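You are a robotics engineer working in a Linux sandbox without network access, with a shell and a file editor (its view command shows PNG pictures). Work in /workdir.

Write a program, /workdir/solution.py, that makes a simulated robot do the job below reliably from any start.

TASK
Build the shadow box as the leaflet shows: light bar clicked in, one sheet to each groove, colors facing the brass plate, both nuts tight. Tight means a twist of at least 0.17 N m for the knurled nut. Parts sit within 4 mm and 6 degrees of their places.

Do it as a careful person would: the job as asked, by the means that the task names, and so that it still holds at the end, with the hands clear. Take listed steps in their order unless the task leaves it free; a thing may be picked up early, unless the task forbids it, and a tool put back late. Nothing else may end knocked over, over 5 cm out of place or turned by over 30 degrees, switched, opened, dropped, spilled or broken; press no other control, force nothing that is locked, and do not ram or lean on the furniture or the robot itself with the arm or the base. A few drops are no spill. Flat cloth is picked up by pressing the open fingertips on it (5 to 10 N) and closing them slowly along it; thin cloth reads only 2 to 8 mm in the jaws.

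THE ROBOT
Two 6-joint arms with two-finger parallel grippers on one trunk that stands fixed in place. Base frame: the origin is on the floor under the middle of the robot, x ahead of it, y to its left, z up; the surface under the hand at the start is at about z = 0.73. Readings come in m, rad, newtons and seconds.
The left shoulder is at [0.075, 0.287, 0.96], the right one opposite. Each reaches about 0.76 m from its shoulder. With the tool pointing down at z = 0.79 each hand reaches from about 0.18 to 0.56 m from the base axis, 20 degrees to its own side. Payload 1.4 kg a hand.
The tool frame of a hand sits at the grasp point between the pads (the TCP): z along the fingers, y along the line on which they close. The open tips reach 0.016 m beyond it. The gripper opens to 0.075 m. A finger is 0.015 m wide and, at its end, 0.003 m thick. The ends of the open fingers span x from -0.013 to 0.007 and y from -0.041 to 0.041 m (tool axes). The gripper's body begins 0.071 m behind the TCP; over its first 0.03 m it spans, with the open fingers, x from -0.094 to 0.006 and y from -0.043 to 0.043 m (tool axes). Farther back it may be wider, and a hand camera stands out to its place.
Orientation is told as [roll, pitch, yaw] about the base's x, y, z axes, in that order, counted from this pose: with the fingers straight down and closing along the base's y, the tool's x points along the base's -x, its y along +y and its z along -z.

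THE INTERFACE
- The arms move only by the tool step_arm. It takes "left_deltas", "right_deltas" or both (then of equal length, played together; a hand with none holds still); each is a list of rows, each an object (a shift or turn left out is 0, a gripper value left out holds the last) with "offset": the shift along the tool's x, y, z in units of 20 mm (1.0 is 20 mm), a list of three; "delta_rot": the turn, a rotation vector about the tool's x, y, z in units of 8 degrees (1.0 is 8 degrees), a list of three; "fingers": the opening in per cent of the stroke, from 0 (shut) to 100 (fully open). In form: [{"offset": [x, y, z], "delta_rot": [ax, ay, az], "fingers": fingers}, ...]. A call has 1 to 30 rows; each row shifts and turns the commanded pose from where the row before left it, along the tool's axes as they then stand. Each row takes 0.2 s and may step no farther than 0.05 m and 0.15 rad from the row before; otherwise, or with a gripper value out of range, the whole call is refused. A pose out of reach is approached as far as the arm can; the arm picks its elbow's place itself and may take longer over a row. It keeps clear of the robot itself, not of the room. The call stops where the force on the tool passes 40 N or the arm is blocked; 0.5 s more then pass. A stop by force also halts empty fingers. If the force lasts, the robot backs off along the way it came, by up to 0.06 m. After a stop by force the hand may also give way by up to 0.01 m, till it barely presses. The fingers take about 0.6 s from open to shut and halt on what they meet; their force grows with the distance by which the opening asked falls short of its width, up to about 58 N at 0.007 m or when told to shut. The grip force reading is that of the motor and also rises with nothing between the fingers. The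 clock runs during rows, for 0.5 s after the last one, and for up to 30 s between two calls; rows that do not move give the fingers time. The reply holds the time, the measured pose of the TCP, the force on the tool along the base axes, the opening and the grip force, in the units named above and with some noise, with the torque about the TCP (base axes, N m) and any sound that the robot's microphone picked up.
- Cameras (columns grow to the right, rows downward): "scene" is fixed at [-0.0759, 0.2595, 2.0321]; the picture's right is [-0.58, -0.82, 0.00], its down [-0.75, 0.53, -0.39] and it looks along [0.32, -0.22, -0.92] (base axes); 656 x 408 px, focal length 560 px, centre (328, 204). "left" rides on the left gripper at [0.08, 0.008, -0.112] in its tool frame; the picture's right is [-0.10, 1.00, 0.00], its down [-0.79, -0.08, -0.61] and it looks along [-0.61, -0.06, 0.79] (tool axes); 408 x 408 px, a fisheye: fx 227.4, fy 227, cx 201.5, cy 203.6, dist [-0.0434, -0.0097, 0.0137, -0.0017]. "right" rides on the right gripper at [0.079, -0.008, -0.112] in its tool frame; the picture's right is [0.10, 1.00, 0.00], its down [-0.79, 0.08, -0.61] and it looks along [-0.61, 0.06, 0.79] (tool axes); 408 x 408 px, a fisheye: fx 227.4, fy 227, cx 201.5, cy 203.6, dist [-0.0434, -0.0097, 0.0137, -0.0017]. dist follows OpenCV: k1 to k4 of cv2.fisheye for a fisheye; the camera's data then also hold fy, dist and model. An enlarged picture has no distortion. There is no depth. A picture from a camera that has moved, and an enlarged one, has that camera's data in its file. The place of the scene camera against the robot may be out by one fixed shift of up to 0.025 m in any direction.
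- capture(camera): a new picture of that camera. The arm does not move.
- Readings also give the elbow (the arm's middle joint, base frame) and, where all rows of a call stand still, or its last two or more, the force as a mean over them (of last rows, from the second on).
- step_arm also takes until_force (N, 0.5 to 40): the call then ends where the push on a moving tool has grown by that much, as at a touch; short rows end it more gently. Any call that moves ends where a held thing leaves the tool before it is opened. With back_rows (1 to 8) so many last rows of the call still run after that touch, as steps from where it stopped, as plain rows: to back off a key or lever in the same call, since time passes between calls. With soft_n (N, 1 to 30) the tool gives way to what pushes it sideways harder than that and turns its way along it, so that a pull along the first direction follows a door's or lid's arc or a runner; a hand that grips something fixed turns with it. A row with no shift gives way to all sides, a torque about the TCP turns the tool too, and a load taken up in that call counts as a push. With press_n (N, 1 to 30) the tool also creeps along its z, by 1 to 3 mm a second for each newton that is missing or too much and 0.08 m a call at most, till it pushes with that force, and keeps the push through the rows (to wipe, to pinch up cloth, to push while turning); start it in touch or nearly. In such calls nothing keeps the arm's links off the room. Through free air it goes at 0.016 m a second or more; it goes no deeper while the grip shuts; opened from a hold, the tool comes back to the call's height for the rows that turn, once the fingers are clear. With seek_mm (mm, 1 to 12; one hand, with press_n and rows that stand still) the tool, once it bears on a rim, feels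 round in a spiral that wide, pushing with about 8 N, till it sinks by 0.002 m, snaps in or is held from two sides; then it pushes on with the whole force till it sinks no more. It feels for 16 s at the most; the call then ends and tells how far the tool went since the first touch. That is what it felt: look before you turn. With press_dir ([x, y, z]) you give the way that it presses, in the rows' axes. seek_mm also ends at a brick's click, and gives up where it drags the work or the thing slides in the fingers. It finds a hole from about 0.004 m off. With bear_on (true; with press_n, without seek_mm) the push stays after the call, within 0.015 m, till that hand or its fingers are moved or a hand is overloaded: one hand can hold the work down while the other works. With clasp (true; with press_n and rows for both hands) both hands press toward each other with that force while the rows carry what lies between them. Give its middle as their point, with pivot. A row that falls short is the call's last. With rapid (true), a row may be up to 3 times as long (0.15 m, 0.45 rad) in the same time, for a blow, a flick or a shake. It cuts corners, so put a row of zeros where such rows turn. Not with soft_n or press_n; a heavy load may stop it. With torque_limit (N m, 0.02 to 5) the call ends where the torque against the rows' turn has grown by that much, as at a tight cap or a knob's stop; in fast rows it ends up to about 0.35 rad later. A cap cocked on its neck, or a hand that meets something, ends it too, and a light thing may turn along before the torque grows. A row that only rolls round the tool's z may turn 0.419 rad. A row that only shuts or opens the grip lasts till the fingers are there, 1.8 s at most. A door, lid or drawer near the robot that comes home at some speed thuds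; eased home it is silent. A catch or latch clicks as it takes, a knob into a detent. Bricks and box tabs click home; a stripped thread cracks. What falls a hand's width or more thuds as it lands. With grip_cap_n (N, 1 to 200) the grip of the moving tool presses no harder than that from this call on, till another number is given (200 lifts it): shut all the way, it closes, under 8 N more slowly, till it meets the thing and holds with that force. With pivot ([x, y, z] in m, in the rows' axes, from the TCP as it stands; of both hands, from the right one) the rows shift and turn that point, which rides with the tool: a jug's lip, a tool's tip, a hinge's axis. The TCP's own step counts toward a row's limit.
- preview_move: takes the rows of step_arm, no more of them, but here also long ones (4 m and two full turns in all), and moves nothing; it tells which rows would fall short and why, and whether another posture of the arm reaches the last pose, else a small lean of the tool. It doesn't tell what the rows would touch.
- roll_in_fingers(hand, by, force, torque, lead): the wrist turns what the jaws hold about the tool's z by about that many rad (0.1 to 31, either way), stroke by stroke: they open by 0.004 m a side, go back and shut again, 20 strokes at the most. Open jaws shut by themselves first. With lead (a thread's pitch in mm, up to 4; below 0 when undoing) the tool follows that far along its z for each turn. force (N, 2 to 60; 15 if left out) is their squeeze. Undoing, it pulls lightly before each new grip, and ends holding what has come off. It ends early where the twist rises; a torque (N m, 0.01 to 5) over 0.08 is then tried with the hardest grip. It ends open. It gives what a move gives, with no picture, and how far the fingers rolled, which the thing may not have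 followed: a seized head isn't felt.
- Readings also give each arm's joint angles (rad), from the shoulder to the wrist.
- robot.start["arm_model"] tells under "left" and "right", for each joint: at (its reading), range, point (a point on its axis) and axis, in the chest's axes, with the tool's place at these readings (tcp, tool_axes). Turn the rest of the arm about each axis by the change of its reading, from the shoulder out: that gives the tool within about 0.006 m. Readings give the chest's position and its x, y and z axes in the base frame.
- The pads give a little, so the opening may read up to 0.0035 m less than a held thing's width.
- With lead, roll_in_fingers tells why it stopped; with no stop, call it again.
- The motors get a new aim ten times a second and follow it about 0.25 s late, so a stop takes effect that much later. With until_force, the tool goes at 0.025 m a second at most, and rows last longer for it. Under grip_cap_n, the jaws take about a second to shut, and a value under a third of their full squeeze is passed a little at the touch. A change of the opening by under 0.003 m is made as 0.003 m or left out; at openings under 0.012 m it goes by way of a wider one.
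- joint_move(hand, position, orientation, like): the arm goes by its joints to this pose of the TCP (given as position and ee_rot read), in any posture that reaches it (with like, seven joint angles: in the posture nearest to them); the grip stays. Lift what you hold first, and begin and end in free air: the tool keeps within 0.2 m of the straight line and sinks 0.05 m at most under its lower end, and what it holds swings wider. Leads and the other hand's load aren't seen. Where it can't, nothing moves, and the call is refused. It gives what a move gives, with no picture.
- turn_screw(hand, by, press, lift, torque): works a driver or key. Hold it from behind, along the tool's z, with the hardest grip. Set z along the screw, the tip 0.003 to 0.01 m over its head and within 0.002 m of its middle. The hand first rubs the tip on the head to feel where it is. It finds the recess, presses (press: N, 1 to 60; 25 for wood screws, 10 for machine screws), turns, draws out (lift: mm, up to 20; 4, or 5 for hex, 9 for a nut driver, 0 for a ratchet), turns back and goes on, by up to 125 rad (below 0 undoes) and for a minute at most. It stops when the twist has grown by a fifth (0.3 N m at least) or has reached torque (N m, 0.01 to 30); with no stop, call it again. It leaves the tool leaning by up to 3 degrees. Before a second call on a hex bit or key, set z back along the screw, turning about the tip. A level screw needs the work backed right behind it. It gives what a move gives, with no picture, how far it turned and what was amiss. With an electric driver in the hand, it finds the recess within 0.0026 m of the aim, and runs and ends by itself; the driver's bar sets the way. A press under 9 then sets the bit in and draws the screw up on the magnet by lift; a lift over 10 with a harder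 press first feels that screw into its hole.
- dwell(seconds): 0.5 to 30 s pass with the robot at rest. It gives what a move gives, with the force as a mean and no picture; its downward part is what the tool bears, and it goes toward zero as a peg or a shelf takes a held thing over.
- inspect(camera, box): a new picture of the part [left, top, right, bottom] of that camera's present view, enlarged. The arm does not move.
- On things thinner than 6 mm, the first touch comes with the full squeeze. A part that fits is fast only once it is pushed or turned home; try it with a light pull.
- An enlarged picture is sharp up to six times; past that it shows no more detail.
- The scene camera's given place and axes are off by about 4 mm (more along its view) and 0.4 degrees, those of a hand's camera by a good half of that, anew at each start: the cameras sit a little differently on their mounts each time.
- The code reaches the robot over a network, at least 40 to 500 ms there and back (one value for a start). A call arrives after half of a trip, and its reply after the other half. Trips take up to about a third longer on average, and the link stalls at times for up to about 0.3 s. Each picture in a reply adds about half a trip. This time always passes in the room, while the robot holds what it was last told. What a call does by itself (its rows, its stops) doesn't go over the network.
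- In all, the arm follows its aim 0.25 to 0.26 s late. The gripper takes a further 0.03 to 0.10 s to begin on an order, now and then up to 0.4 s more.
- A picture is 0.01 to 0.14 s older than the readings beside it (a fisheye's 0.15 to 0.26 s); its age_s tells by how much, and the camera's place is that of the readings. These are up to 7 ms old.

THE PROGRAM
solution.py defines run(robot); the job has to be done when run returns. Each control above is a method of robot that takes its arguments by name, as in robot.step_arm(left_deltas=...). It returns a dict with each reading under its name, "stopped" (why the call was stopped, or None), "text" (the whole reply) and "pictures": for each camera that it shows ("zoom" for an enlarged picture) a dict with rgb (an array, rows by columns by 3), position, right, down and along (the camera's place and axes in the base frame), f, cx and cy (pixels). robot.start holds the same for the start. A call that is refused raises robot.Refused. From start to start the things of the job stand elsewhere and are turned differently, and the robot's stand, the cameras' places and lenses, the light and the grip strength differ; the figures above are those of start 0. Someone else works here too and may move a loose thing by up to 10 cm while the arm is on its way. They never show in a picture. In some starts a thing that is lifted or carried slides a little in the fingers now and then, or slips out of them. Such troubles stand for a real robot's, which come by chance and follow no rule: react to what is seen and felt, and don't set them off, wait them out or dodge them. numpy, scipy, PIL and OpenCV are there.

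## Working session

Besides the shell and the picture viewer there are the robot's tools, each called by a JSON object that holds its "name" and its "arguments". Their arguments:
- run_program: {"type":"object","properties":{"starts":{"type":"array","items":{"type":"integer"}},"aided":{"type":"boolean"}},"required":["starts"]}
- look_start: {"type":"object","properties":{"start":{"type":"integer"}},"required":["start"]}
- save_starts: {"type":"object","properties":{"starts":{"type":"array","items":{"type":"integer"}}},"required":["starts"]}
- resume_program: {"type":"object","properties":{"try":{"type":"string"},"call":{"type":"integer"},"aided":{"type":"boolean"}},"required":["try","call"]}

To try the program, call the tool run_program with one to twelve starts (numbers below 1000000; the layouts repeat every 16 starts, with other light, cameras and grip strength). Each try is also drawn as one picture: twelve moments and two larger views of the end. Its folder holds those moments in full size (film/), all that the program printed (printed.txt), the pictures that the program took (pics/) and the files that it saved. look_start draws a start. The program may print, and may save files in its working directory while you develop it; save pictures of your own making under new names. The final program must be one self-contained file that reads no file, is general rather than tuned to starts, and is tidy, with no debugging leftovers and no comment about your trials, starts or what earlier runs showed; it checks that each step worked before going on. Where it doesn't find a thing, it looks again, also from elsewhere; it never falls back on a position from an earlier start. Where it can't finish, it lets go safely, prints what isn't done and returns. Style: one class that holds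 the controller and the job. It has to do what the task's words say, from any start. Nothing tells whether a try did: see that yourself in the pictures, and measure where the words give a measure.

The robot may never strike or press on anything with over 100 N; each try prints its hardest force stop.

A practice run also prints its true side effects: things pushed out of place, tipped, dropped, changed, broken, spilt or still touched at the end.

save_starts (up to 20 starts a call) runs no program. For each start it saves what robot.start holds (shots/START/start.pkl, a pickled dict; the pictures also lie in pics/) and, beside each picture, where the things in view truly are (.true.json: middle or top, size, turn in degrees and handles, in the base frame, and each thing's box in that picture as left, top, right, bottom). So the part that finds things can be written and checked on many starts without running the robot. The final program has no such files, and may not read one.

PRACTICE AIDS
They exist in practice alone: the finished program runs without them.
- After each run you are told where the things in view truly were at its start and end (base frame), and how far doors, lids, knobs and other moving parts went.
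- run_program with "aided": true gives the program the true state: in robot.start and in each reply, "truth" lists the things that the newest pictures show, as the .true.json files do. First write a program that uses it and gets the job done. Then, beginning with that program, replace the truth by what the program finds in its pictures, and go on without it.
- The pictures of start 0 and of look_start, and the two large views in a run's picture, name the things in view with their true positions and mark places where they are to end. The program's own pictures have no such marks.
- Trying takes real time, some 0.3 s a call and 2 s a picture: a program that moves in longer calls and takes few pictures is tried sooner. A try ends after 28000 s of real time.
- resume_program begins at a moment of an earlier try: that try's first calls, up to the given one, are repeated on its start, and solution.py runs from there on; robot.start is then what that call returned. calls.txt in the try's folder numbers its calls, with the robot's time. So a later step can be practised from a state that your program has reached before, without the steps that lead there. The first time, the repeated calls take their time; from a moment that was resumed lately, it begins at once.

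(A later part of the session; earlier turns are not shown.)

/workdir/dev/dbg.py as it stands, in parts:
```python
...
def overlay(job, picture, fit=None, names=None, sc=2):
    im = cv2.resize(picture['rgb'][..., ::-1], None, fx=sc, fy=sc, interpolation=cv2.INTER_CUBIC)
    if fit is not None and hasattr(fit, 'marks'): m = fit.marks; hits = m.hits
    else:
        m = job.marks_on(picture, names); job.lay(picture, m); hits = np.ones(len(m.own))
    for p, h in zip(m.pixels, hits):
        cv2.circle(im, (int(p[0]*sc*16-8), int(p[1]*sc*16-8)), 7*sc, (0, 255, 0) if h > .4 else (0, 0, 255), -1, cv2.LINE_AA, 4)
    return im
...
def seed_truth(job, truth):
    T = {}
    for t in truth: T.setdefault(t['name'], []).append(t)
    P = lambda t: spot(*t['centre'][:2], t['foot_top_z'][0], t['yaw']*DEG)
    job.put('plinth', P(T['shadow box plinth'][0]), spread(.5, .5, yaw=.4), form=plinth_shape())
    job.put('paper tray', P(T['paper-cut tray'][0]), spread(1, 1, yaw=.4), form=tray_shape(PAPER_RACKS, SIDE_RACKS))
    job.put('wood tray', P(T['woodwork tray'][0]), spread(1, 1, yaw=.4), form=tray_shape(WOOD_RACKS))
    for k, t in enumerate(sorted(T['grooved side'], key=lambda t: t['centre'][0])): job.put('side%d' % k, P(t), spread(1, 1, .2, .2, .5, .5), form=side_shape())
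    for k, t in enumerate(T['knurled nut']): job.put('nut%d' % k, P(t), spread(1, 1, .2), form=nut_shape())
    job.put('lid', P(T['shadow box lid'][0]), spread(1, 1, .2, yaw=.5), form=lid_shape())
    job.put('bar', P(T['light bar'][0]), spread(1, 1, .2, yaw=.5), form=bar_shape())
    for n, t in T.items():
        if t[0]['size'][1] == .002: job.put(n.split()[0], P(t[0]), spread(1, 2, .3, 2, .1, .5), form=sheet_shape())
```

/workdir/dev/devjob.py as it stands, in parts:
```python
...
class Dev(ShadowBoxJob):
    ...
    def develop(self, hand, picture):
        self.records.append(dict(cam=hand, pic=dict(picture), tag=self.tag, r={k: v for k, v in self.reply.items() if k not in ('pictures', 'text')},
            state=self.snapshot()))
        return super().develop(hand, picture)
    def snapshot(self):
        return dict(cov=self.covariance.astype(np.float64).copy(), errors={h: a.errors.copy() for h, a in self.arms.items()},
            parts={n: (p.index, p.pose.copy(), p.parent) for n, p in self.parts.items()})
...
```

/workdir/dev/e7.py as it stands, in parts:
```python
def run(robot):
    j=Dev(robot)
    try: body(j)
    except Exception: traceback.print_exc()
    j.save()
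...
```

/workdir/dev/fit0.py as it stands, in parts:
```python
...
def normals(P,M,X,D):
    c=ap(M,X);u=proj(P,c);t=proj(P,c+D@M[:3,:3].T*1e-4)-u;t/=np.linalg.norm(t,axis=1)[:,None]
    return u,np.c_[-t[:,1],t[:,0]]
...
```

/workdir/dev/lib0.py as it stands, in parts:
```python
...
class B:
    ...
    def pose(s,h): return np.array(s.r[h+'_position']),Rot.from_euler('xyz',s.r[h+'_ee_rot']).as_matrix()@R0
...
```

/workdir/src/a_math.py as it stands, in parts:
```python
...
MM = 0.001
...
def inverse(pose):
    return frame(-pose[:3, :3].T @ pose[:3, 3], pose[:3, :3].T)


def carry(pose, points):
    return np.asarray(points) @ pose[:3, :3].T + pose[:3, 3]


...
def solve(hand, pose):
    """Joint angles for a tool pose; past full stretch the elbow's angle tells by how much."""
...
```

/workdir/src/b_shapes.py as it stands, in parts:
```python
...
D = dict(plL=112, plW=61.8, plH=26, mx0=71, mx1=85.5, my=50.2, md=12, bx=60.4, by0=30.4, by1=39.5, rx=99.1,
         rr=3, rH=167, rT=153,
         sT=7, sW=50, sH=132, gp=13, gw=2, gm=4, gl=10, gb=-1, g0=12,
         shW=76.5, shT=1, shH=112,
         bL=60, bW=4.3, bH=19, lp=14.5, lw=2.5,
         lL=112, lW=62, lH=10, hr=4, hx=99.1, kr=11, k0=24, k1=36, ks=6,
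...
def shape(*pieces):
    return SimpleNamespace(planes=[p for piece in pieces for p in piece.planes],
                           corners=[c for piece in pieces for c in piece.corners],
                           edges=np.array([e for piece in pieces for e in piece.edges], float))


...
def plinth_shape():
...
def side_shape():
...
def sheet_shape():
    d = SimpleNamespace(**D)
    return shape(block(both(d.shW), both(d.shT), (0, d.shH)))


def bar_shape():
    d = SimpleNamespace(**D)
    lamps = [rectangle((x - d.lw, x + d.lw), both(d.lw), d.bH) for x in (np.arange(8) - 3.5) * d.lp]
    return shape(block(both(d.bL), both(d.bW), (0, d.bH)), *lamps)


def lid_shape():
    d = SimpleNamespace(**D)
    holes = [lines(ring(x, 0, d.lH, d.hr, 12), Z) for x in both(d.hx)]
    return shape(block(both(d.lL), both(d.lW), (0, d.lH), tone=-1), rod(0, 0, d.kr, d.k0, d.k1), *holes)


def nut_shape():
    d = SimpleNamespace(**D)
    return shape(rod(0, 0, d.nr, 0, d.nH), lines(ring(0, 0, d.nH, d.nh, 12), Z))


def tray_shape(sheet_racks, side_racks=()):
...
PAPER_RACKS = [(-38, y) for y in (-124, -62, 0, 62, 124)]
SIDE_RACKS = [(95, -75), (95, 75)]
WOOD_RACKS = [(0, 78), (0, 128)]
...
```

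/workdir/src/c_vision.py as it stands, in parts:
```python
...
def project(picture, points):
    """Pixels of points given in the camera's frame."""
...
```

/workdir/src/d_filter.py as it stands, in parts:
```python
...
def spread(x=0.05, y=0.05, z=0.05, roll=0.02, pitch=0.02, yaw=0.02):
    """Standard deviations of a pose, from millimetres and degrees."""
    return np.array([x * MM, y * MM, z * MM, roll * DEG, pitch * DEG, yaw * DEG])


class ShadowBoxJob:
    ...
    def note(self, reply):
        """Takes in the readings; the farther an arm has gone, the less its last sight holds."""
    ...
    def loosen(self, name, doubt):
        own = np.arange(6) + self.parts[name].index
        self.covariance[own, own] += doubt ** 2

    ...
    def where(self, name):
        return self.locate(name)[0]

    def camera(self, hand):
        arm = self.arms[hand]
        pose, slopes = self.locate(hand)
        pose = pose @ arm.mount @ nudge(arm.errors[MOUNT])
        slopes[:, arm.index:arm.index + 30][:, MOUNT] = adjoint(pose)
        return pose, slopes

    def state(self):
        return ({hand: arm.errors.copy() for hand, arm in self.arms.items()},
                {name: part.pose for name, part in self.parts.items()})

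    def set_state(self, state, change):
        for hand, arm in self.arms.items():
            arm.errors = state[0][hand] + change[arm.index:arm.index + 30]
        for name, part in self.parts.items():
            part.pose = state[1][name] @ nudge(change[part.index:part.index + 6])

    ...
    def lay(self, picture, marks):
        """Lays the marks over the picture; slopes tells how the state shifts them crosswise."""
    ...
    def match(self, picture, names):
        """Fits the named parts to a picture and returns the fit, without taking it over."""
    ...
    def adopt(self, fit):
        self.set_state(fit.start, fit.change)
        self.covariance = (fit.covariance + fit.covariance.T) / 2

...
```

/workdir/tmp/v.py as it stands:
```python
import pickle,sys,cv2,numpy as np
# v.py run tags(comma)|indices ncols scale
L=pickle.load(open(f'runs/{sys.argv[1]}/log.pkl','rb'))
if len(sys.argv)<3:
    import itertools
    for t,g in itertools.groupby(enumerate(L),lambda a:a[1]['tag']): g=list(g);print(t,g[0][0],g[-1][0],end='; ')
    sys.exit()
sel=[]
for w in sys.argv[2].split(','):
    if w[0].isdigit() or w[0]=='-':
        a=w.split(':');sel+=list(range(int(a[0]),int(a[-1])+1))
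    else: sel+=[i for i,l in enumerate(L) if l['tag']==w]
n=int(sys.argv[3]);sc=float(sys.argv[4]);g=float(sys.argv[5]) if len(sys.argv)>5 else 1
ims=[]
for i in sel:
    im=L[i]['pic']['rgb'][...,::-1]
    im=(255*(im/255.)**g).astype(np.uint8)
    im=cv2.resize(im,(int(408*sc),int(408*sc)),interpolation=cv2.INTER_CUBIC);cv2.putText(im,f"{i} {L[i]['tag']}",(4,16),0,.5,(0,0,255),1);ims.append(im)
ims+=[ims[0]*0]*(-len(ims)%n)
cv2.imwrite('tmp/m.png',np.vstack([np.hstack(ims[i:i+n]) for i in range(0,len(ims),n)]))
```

View /workdir/tmp/m.png

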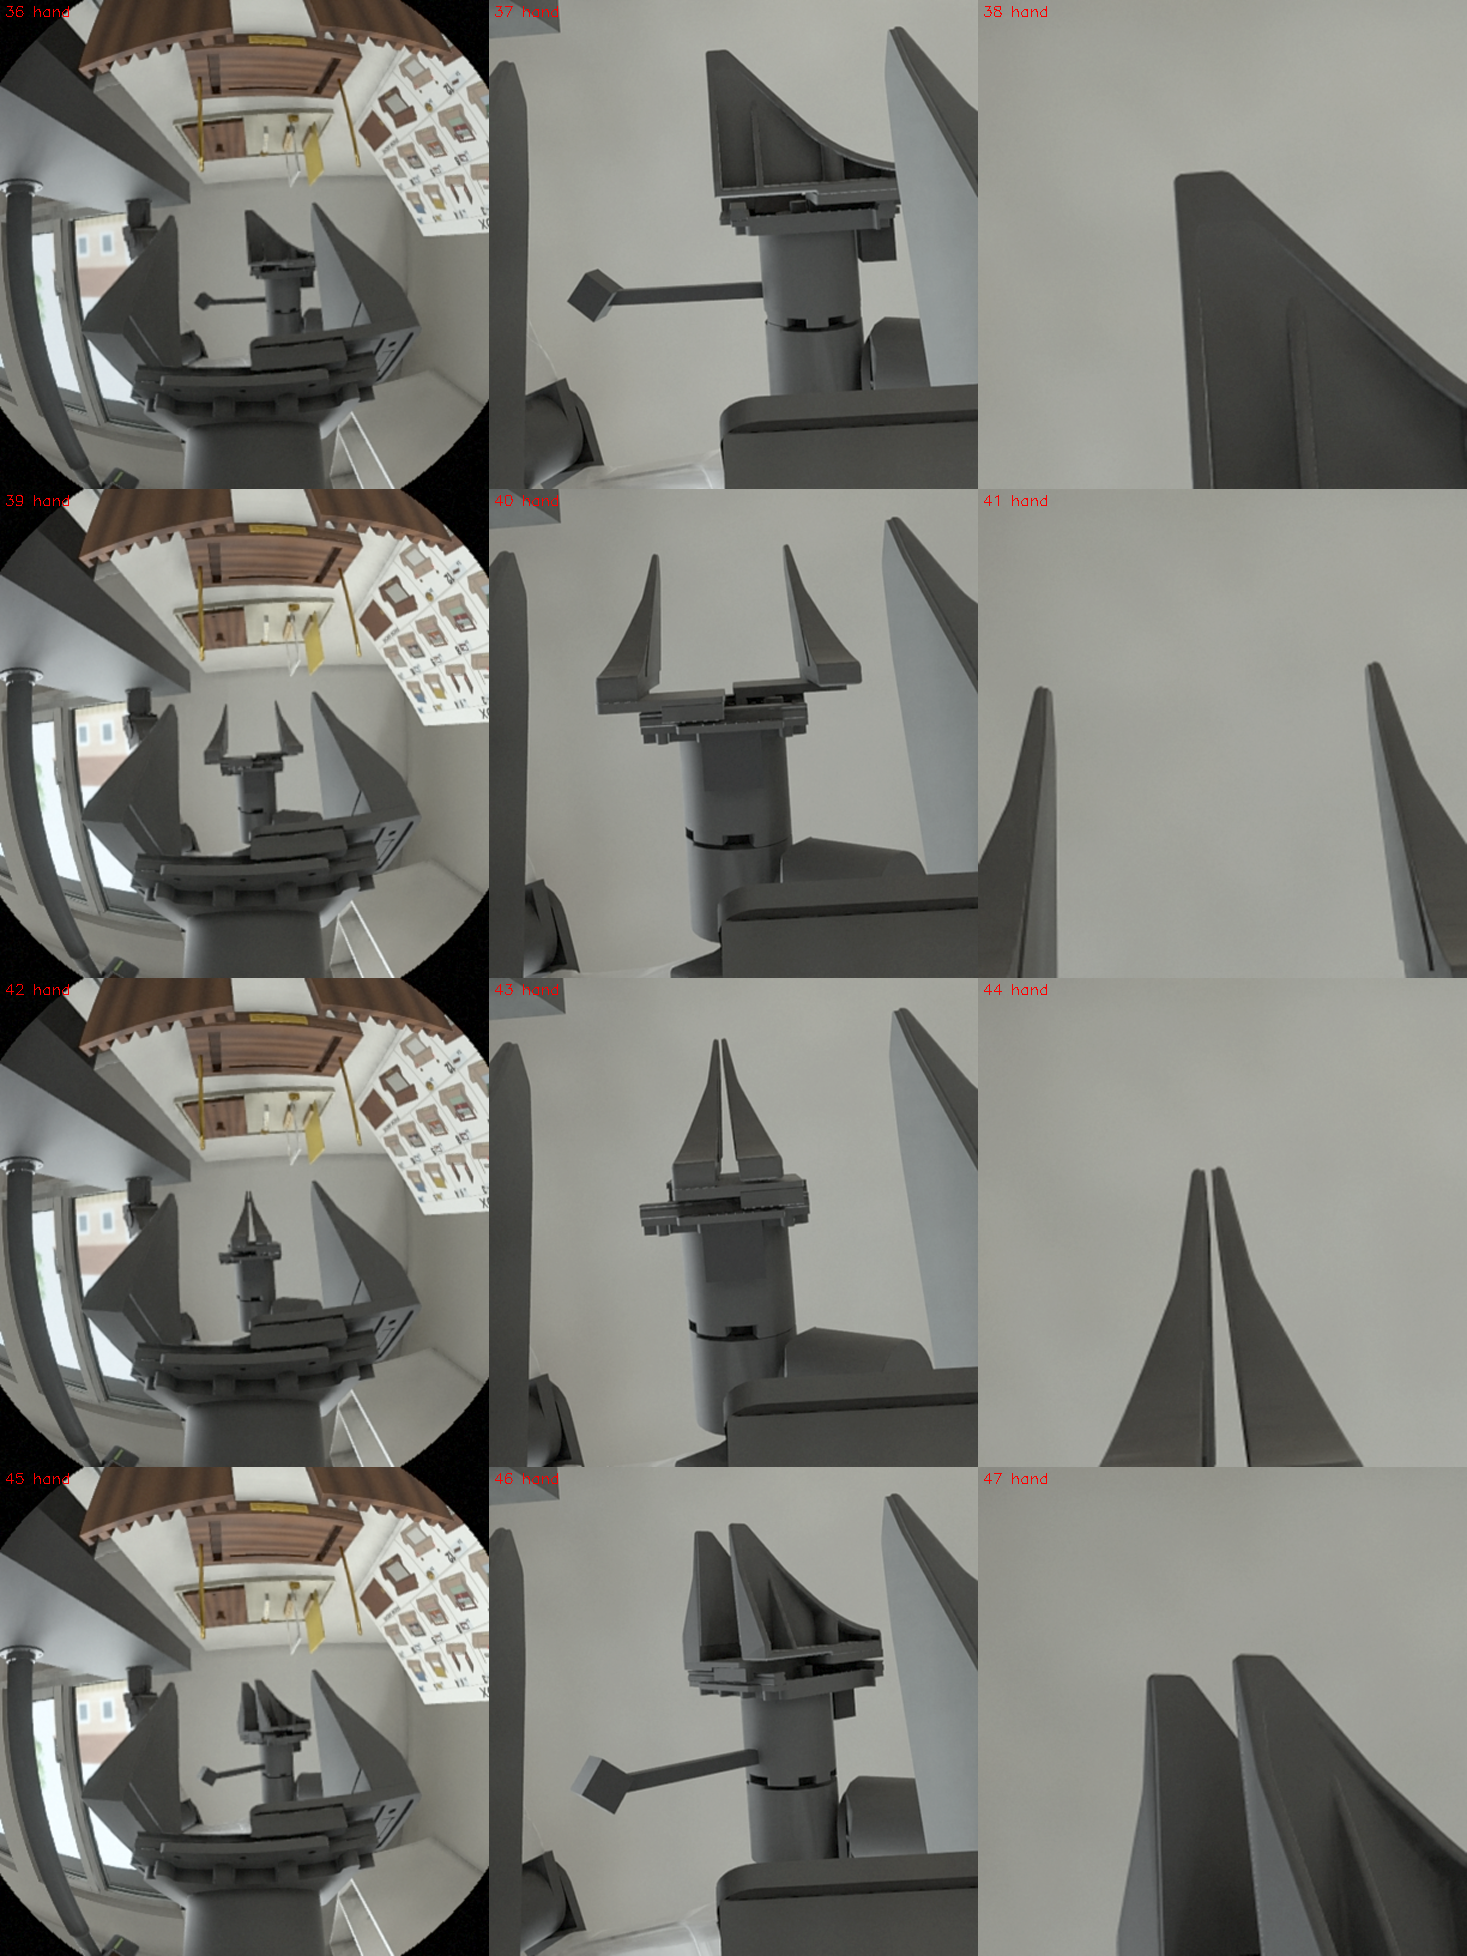

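```bash
cd /workdir; cat > dev/off.py <<'E'
import pickle,json,time,glob,sys
exec(''.join(open(f).read() for f in sorted(glob.glob('/workdir/src/[a-y]_*.py'))+['/workdir/dev/dbg.py']))
def forms(n):
    if n=='plinth': return plinth_shape()
    if n.startswith('side'): return side_shape()
    if n.startswith('nut'): return nut_shape()
    if n=='lid': return lid_shape()
    if n=='bar': return bar_shape()
    if n=='paper tray': return tray_shape(PAPER_RACKS, SIDE_RACKS)
    if n=='wood tray': return tray_shape(WOOD_RACKS)
    return sheet_shape()
def load(run):
    L=pickle.load(open(f'/workdir/runs/{run}/log.pkl','rb'))
    s=int(run.split('start')[1])%16
    job=ShadowBoxJob(SimpleNamespace(start=pickle.load(open(f'/workdir/shots/{s}/start.pkl','rb'))))
    return job,L
def restore(job,l):
    job.note(l['r']);s=l['state'];job.covariance=s['cov'].copy()
    for h,a in job.arms.items():
        a.errors=s['errors'][h].copy()
    h=l['cam'];job.arms[h].mount=s['mount'][h] if 'mount' in s else job.arms[h].mount
    job.parts={n:SimpleNamespace(index=i,pose=p.copy(),parent=par,form=forms(n)) for n,(i,p,par) in s['parts'].items()}
    return job.develop(h,l['pic'])
def rectify(job,pic,pose,u,v,ur,vr,o=(0,0,0),ppm=5,grid=10,g=.7):
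    U,V=np.meshgrid(np.arange(ur[0],ur[1],1/ppm),np.arange(vr[0],vr[1],1/ppm))
    pts=(np.array(o)+U[...,None]*u+V[...,None]*v)*MM
    px=project(pic,carry(inverse(job.camera(pic['hand'])[0])@pose,pts))
    im=cv2.remap(pic['rgb'][...,::-1],(px[...,0]-.5).astype(np.float32),(px[...,1]-.5).astype(np.float32),cv2.INTER_CUBIC)
    im=(255*(im/255.)**g).astype(np.uint8);ov=im.copy()
    for a in np.arange(np.ceil(ur[0]/grid)*grid,ur[1],grid):
        x=int((a-ur[0])*ppm);cv2.line(ov,(x,0),(x,9999),(0,255,255));cv2.putText(im,'%g'%a,(x+1,10),0,.35,(0,0,255));cv2.putText(ov,'%g'%a,(x+1,10),0,.35,(0,0,255))
    for a in np.arange(np.ceil(vr[0]/grid)*grid,vr[1],grid):
        y=int((a-vr[0])*ppm);cv2.line(ov,(0,y),(9999,y),(0,255,255));cv2.putText(im,'%g'%a,(0,y-1),0,.35,(0,0,255));cv2.putText(ov,'%g'%a,(0,y-1),0,.35,(0,0,255))
    return cv2.addWeighted(im,.7,ov,.3,0)
def hcat(ims):
    H=max(i.shape[0] for i in ims);return np.hstack([np.pad(i,((0,H-i.shape[0]),(0,4),(0,0))) for i in ims])
def vcat(ims):
    W=max(i.shape[1] for i in ims);return np.vstack([np.pad(i,((0,4),(0,W-i.shape[1]),(0,0))) for i in ims])
E
sed -i "s/return dict(cov=self.covariance.astype(np.float64).copy(),/return dict(mount={h: a.mount for h, a in self.arms.items()}, cov=self.covariance.astype(np.float64).copy(),/" dev/devjob.py
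cat > tmp/h.py <<'E'
exec(open('dev/off.py').read())
job,L=load('010_start14');ims=[]
for i,u,ur,o in((37,X,(-110,115),(0,0,0)),(40,Y,(-90,90),(-30,0,0)),(43,Y,(-60,60),(-30,0,0))):
    p=restore(job,L[i]);ims.append(rectify(job,p,job.where('right'),u,Z,ur,(-190,25),o,ppm=3.3))
im2=[]
for i,u,ur,o in((38,X,(-45,20),(0,-38,0)),(44,Y,(-30,30),(-5,0,0))):
    p=restore(job,L[i]);im2.append(rectify(job,p,job.where('right'),u,Z,ur,(-40,22),o,ppm=11,grid=5))
cv2.imwrite('tmp/m.png',vcat([hcat(ims),hcat(im2)]))
E
python3 tmp/h.py
```

```text
(no output)
```

View /workdir/tmp/m.png

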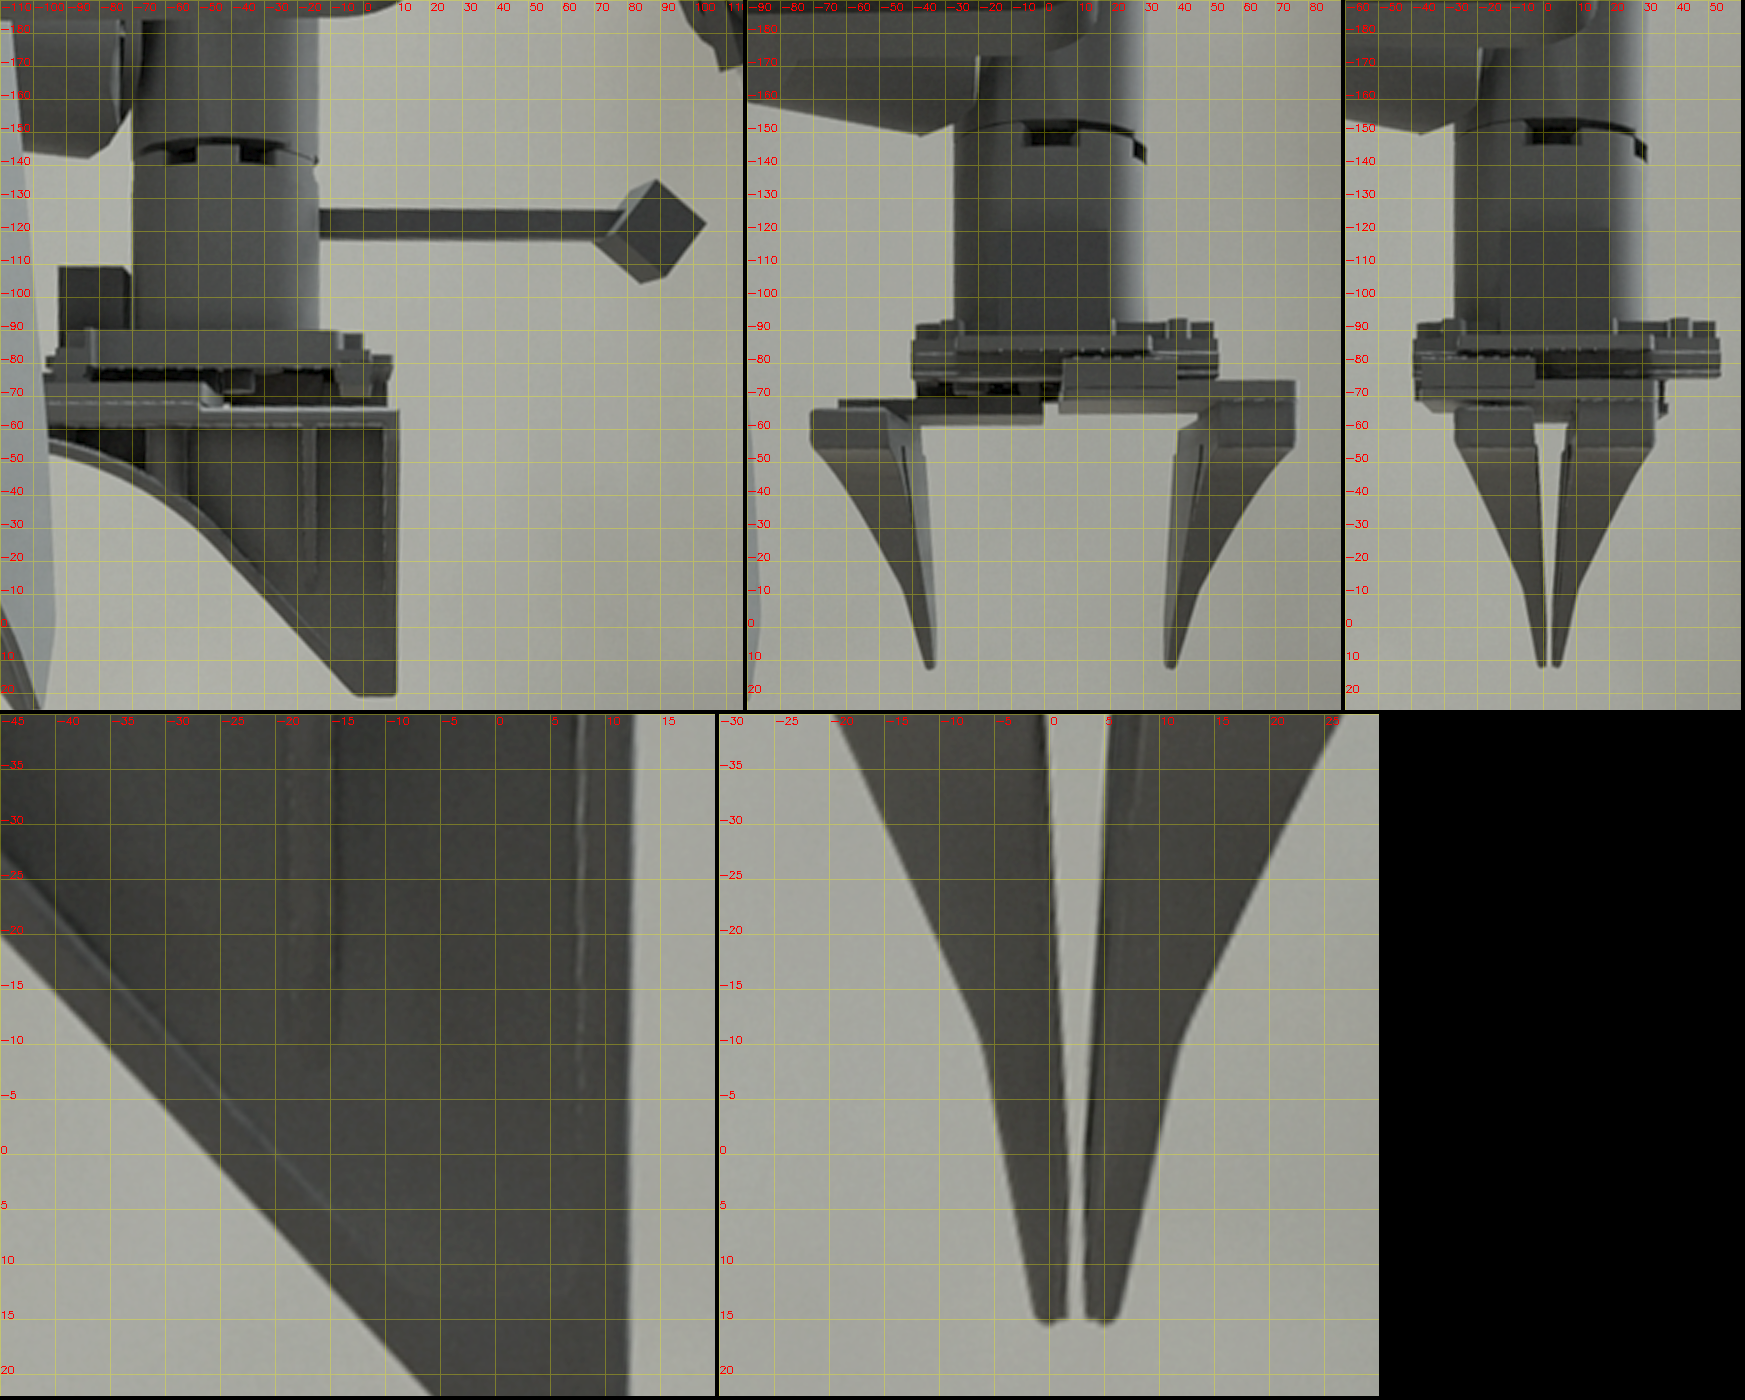

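```bash
cd /workdir; python3 tmp/v.py 010_start14 48:57,63:64 4 1.15 .8; cp tmp/m.png tmp/m1.png;  python3 tmp/v.py 010_start14 71:76,78:83 4 1.15 .6
```

```text
(no output)
```

View /workdir/tmp/m1.png

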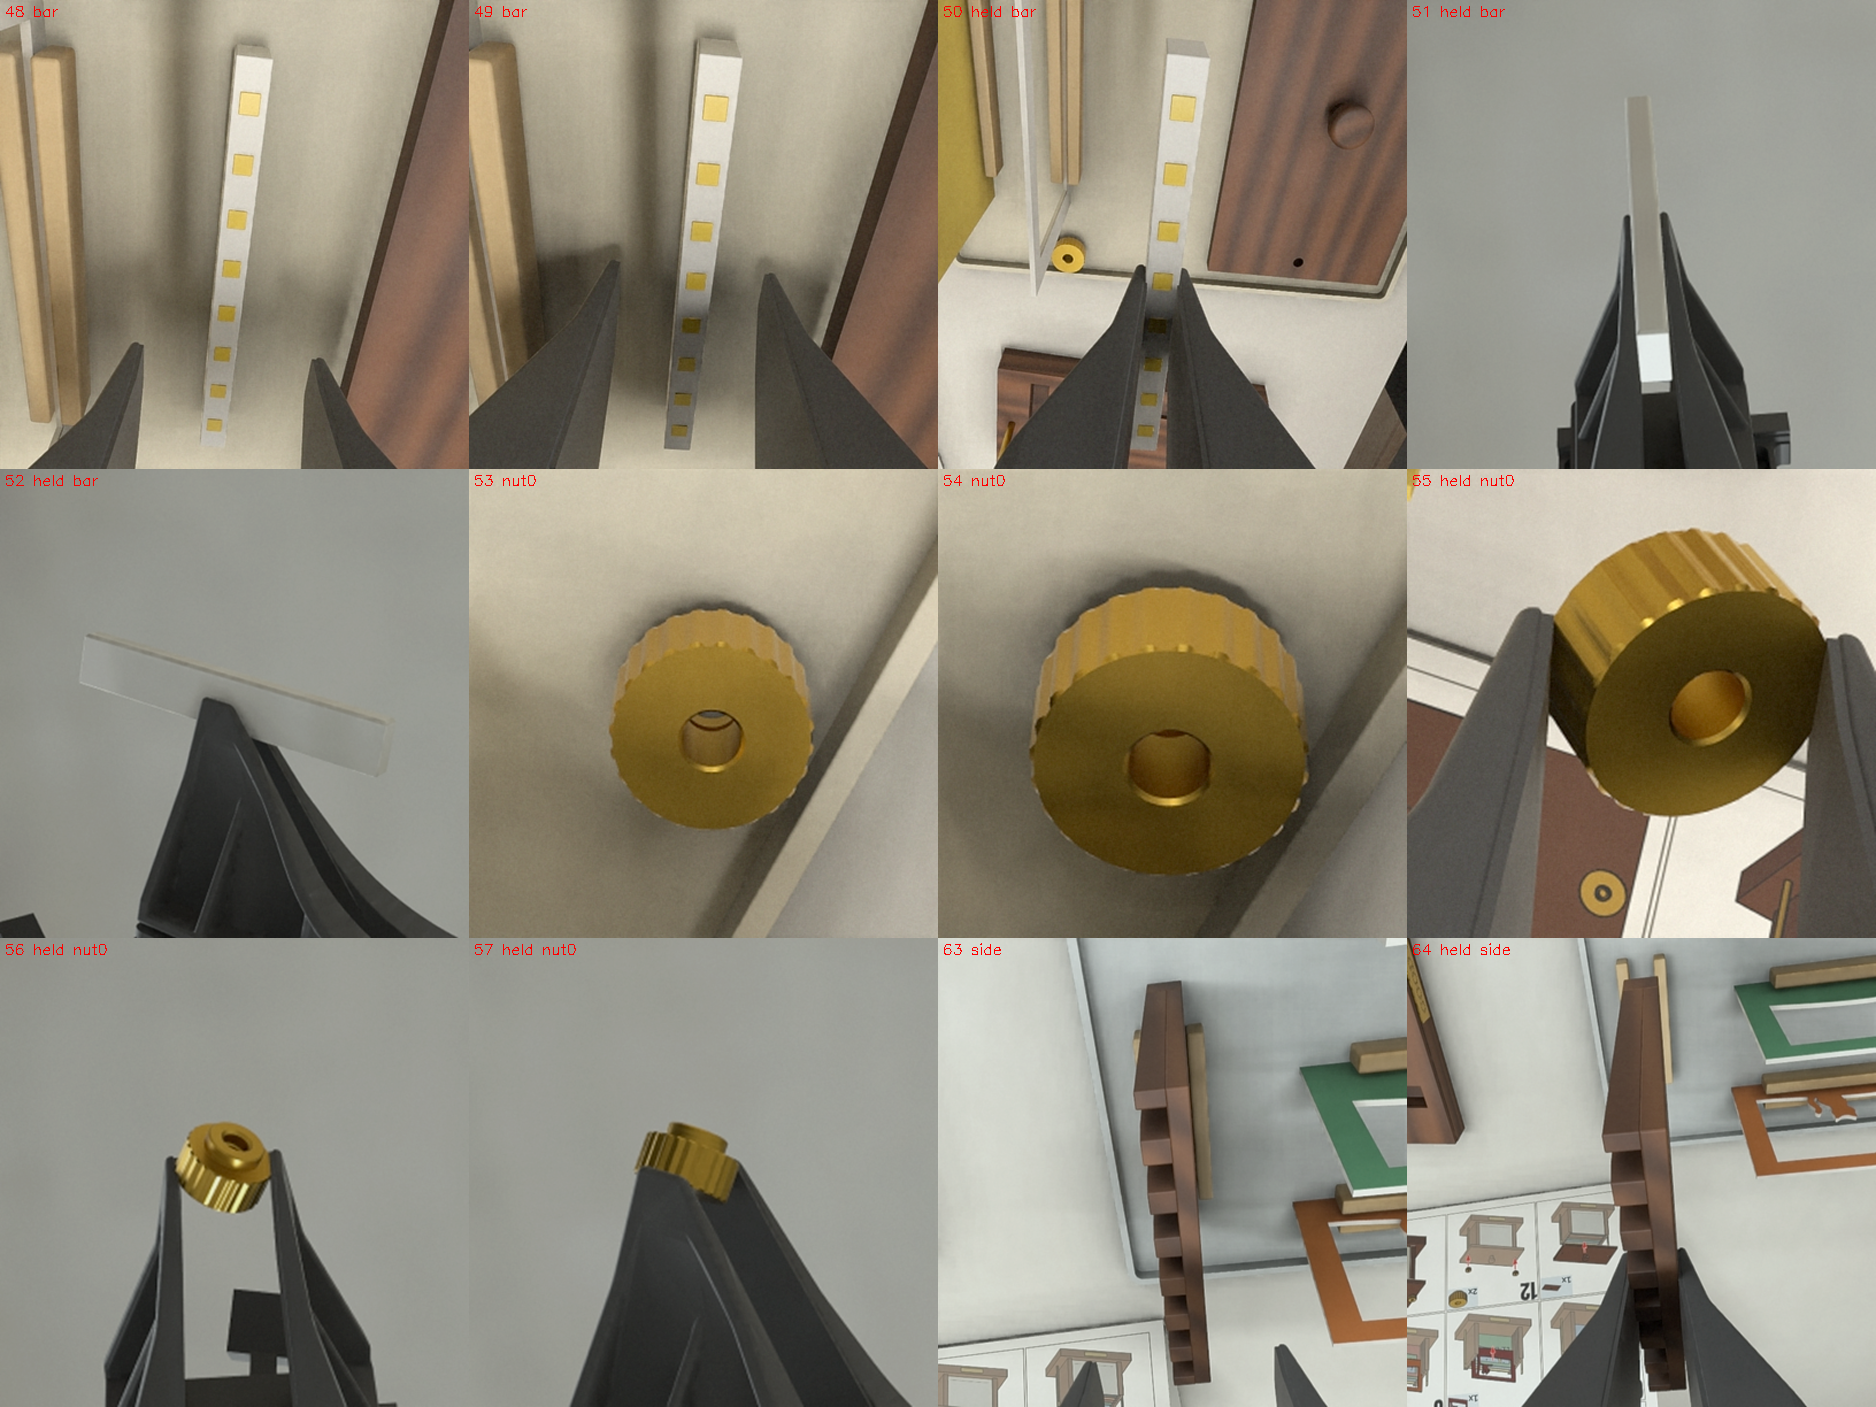

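View /workdir/tmp/m.png

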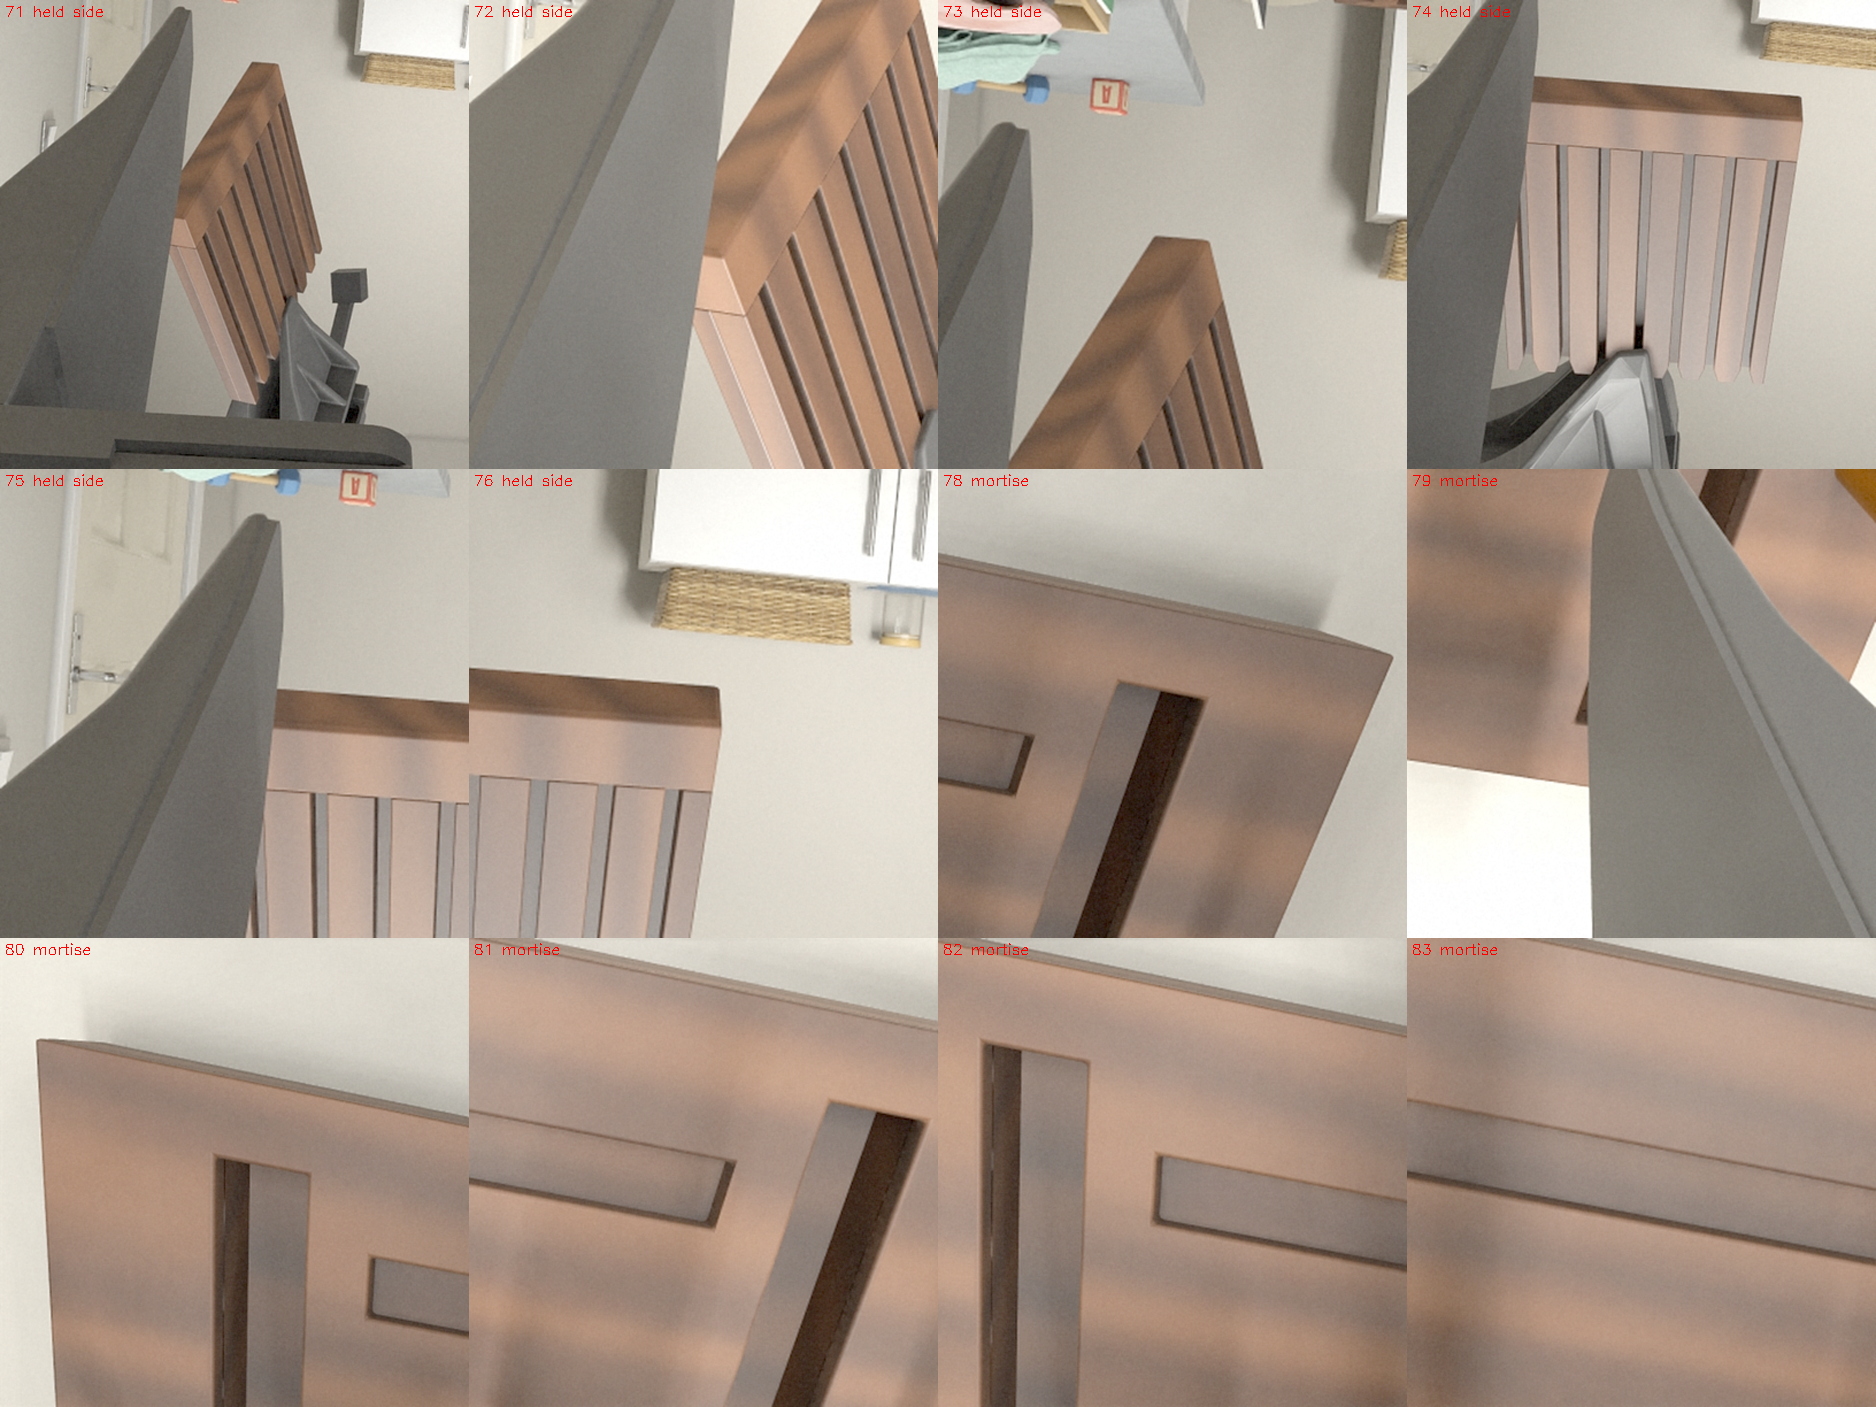

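```bash
cd /workdir; cat >> dev/off.py <<'E'
def fit_dims(items, keys, rounds=4, least=.4, extra=spread(1,1,1,.5,.5,.5)):
    """items: (job, record, name). Every picture has its own pose."""
    for it in range(rounds):
        H=np.eye(len(keys))*1e-3;g=np.zeros(len(keys));qs=[];ims=[]
        for job,l,name in items:
            p=restore(job,l);job.loosen(name,extra)
            f=job.match(p,[name]);qs.append(f.quality)
            ims.append(overlay(job,p,f if f.count else None,[name],sc=1))
            if f.quality<least: continue
            job.set_state(f.start,f.change);m=f.marks;job.lay(p,m)
            r=((m.targets-m.pixels)*m.normals).sum(1);px=m.pixels.copy();nr=m.normals.copy()
            E0=job.parts[name].form.edges;J=[]
            T=inverse(job.camera(p['hand'])[0])@job.where(name)
            for k in keys:
                D[k]+=.02;E1=forms(name).edges;D[k]-=.02
                from scipy.spatial import cKDTree
                V1=E1[:,:6].reshape(-1,3);V=V1[cKDTree(V1).query(E0[:,:6].reshape(-1,3))[1]].reshape(-1,6)[m.edge]
                own=V[:,:3]+m.share[:,None]*(V[:,3:]-V[:,:3])
                J.append(((project(p,carry(T,own))-px)*nr).sum(1)/.02)
            J=np.array(J).T;val,vec=np.linalg.eigh(job.covariance);root=vec*np.sqrt(val.clip(0))
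            A=m.slopes@root;noise=np.hypot(.35,.12*MM*m.scales);w=m.strength/(1+(r/noise/1.5)**2/2)**2/noise**2/6
            Hx=np.eye(len(root))*.2+A.T@(A*w[:,None]);K=(J*w[:,None]).T@A@np.linalg.inv(Hx)
            H+=J.T@(J*w[:,None])-K@A.T@(J*w[:,None]);g+=J.T@(w*r)-K@A.T@(w*r)
        d=np.linalg.solve(H,g).clip(-1.5,1.5)*1.3;sd=np.sqrt(np.diag(np.linalg.inv(H)))
        for k,v in zip(keys,d): D[k]+=v
        print(np.round(np.mean(qs),3),' '.join('%s=%.2f(%.2f)'%(k,D[k],s) for k,s in zip(keys,sd)))
    return ims
E
cat > tmp/h.py <<'E'
exec(open('dev/off.py').read())
job,L=load('010_start14');ims=[]
D.update(g0=18,bH=18)
def at(i,name,least=.2):
    p=restore(job,L[i]);job.loosen(name,spread(2,2,2,2,2,2));f=job.match(p,[name]);job.adopt(f);print(i,f.quality);return p,job.where(name)
p,W=at(74,'side1');a=rectify(job,p,W,Y,-Z,(-60,60),(-140,10),(7,0,0),ppm=6)
p,W=at(63,'side1');b=rectify(job,p,W,Y,X,(-60,60),(-15,15),(0,0,132),ppm=8,grid=5,g=.6)
p,W=at(64,'side1');b2=rectify(job,p,W,Y,X,(-60,60),(-15,15),(0,0,132),ppm=8,grid=5,g=.6)
p,W=at(77,'plinth');
st=job.state()
c=[]
for i,u,v,ur,vr,o in((80,Y,-Z,(10,55),(-30,0),(-85.5,0,0)),(81,Y,-Z,(10,55),(-30,0),(85.5,0,0)),(83,X,-Z,(-15,15),(-30,-10),(0,30.4,0)),(82,Y,-Z,(25,45),(-30,-10),(-60.4,0,0))):
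    p=restore(job,L[i]);f=job.match(p,['plinth']);job.adopt(f);print(f.quality)
    c.append(rectify(job,p,job.where('plinth'),u,v,ur,vr,o,ppm=10,grid=5,g=.6))
cv2.imwrite('tmp/m.png',vcat([hcat([a,vcat([b,b2])]),hcat(c)]))
E
python3 tmp/h.py
```

```text
74 0.7100144452760301
63 0.667012498489299
64 0.6792356770375556
77 0.7222790355812858
0.7703924907316562
0.6705067588780101
0.626650466063332
0.6272532066552946
```

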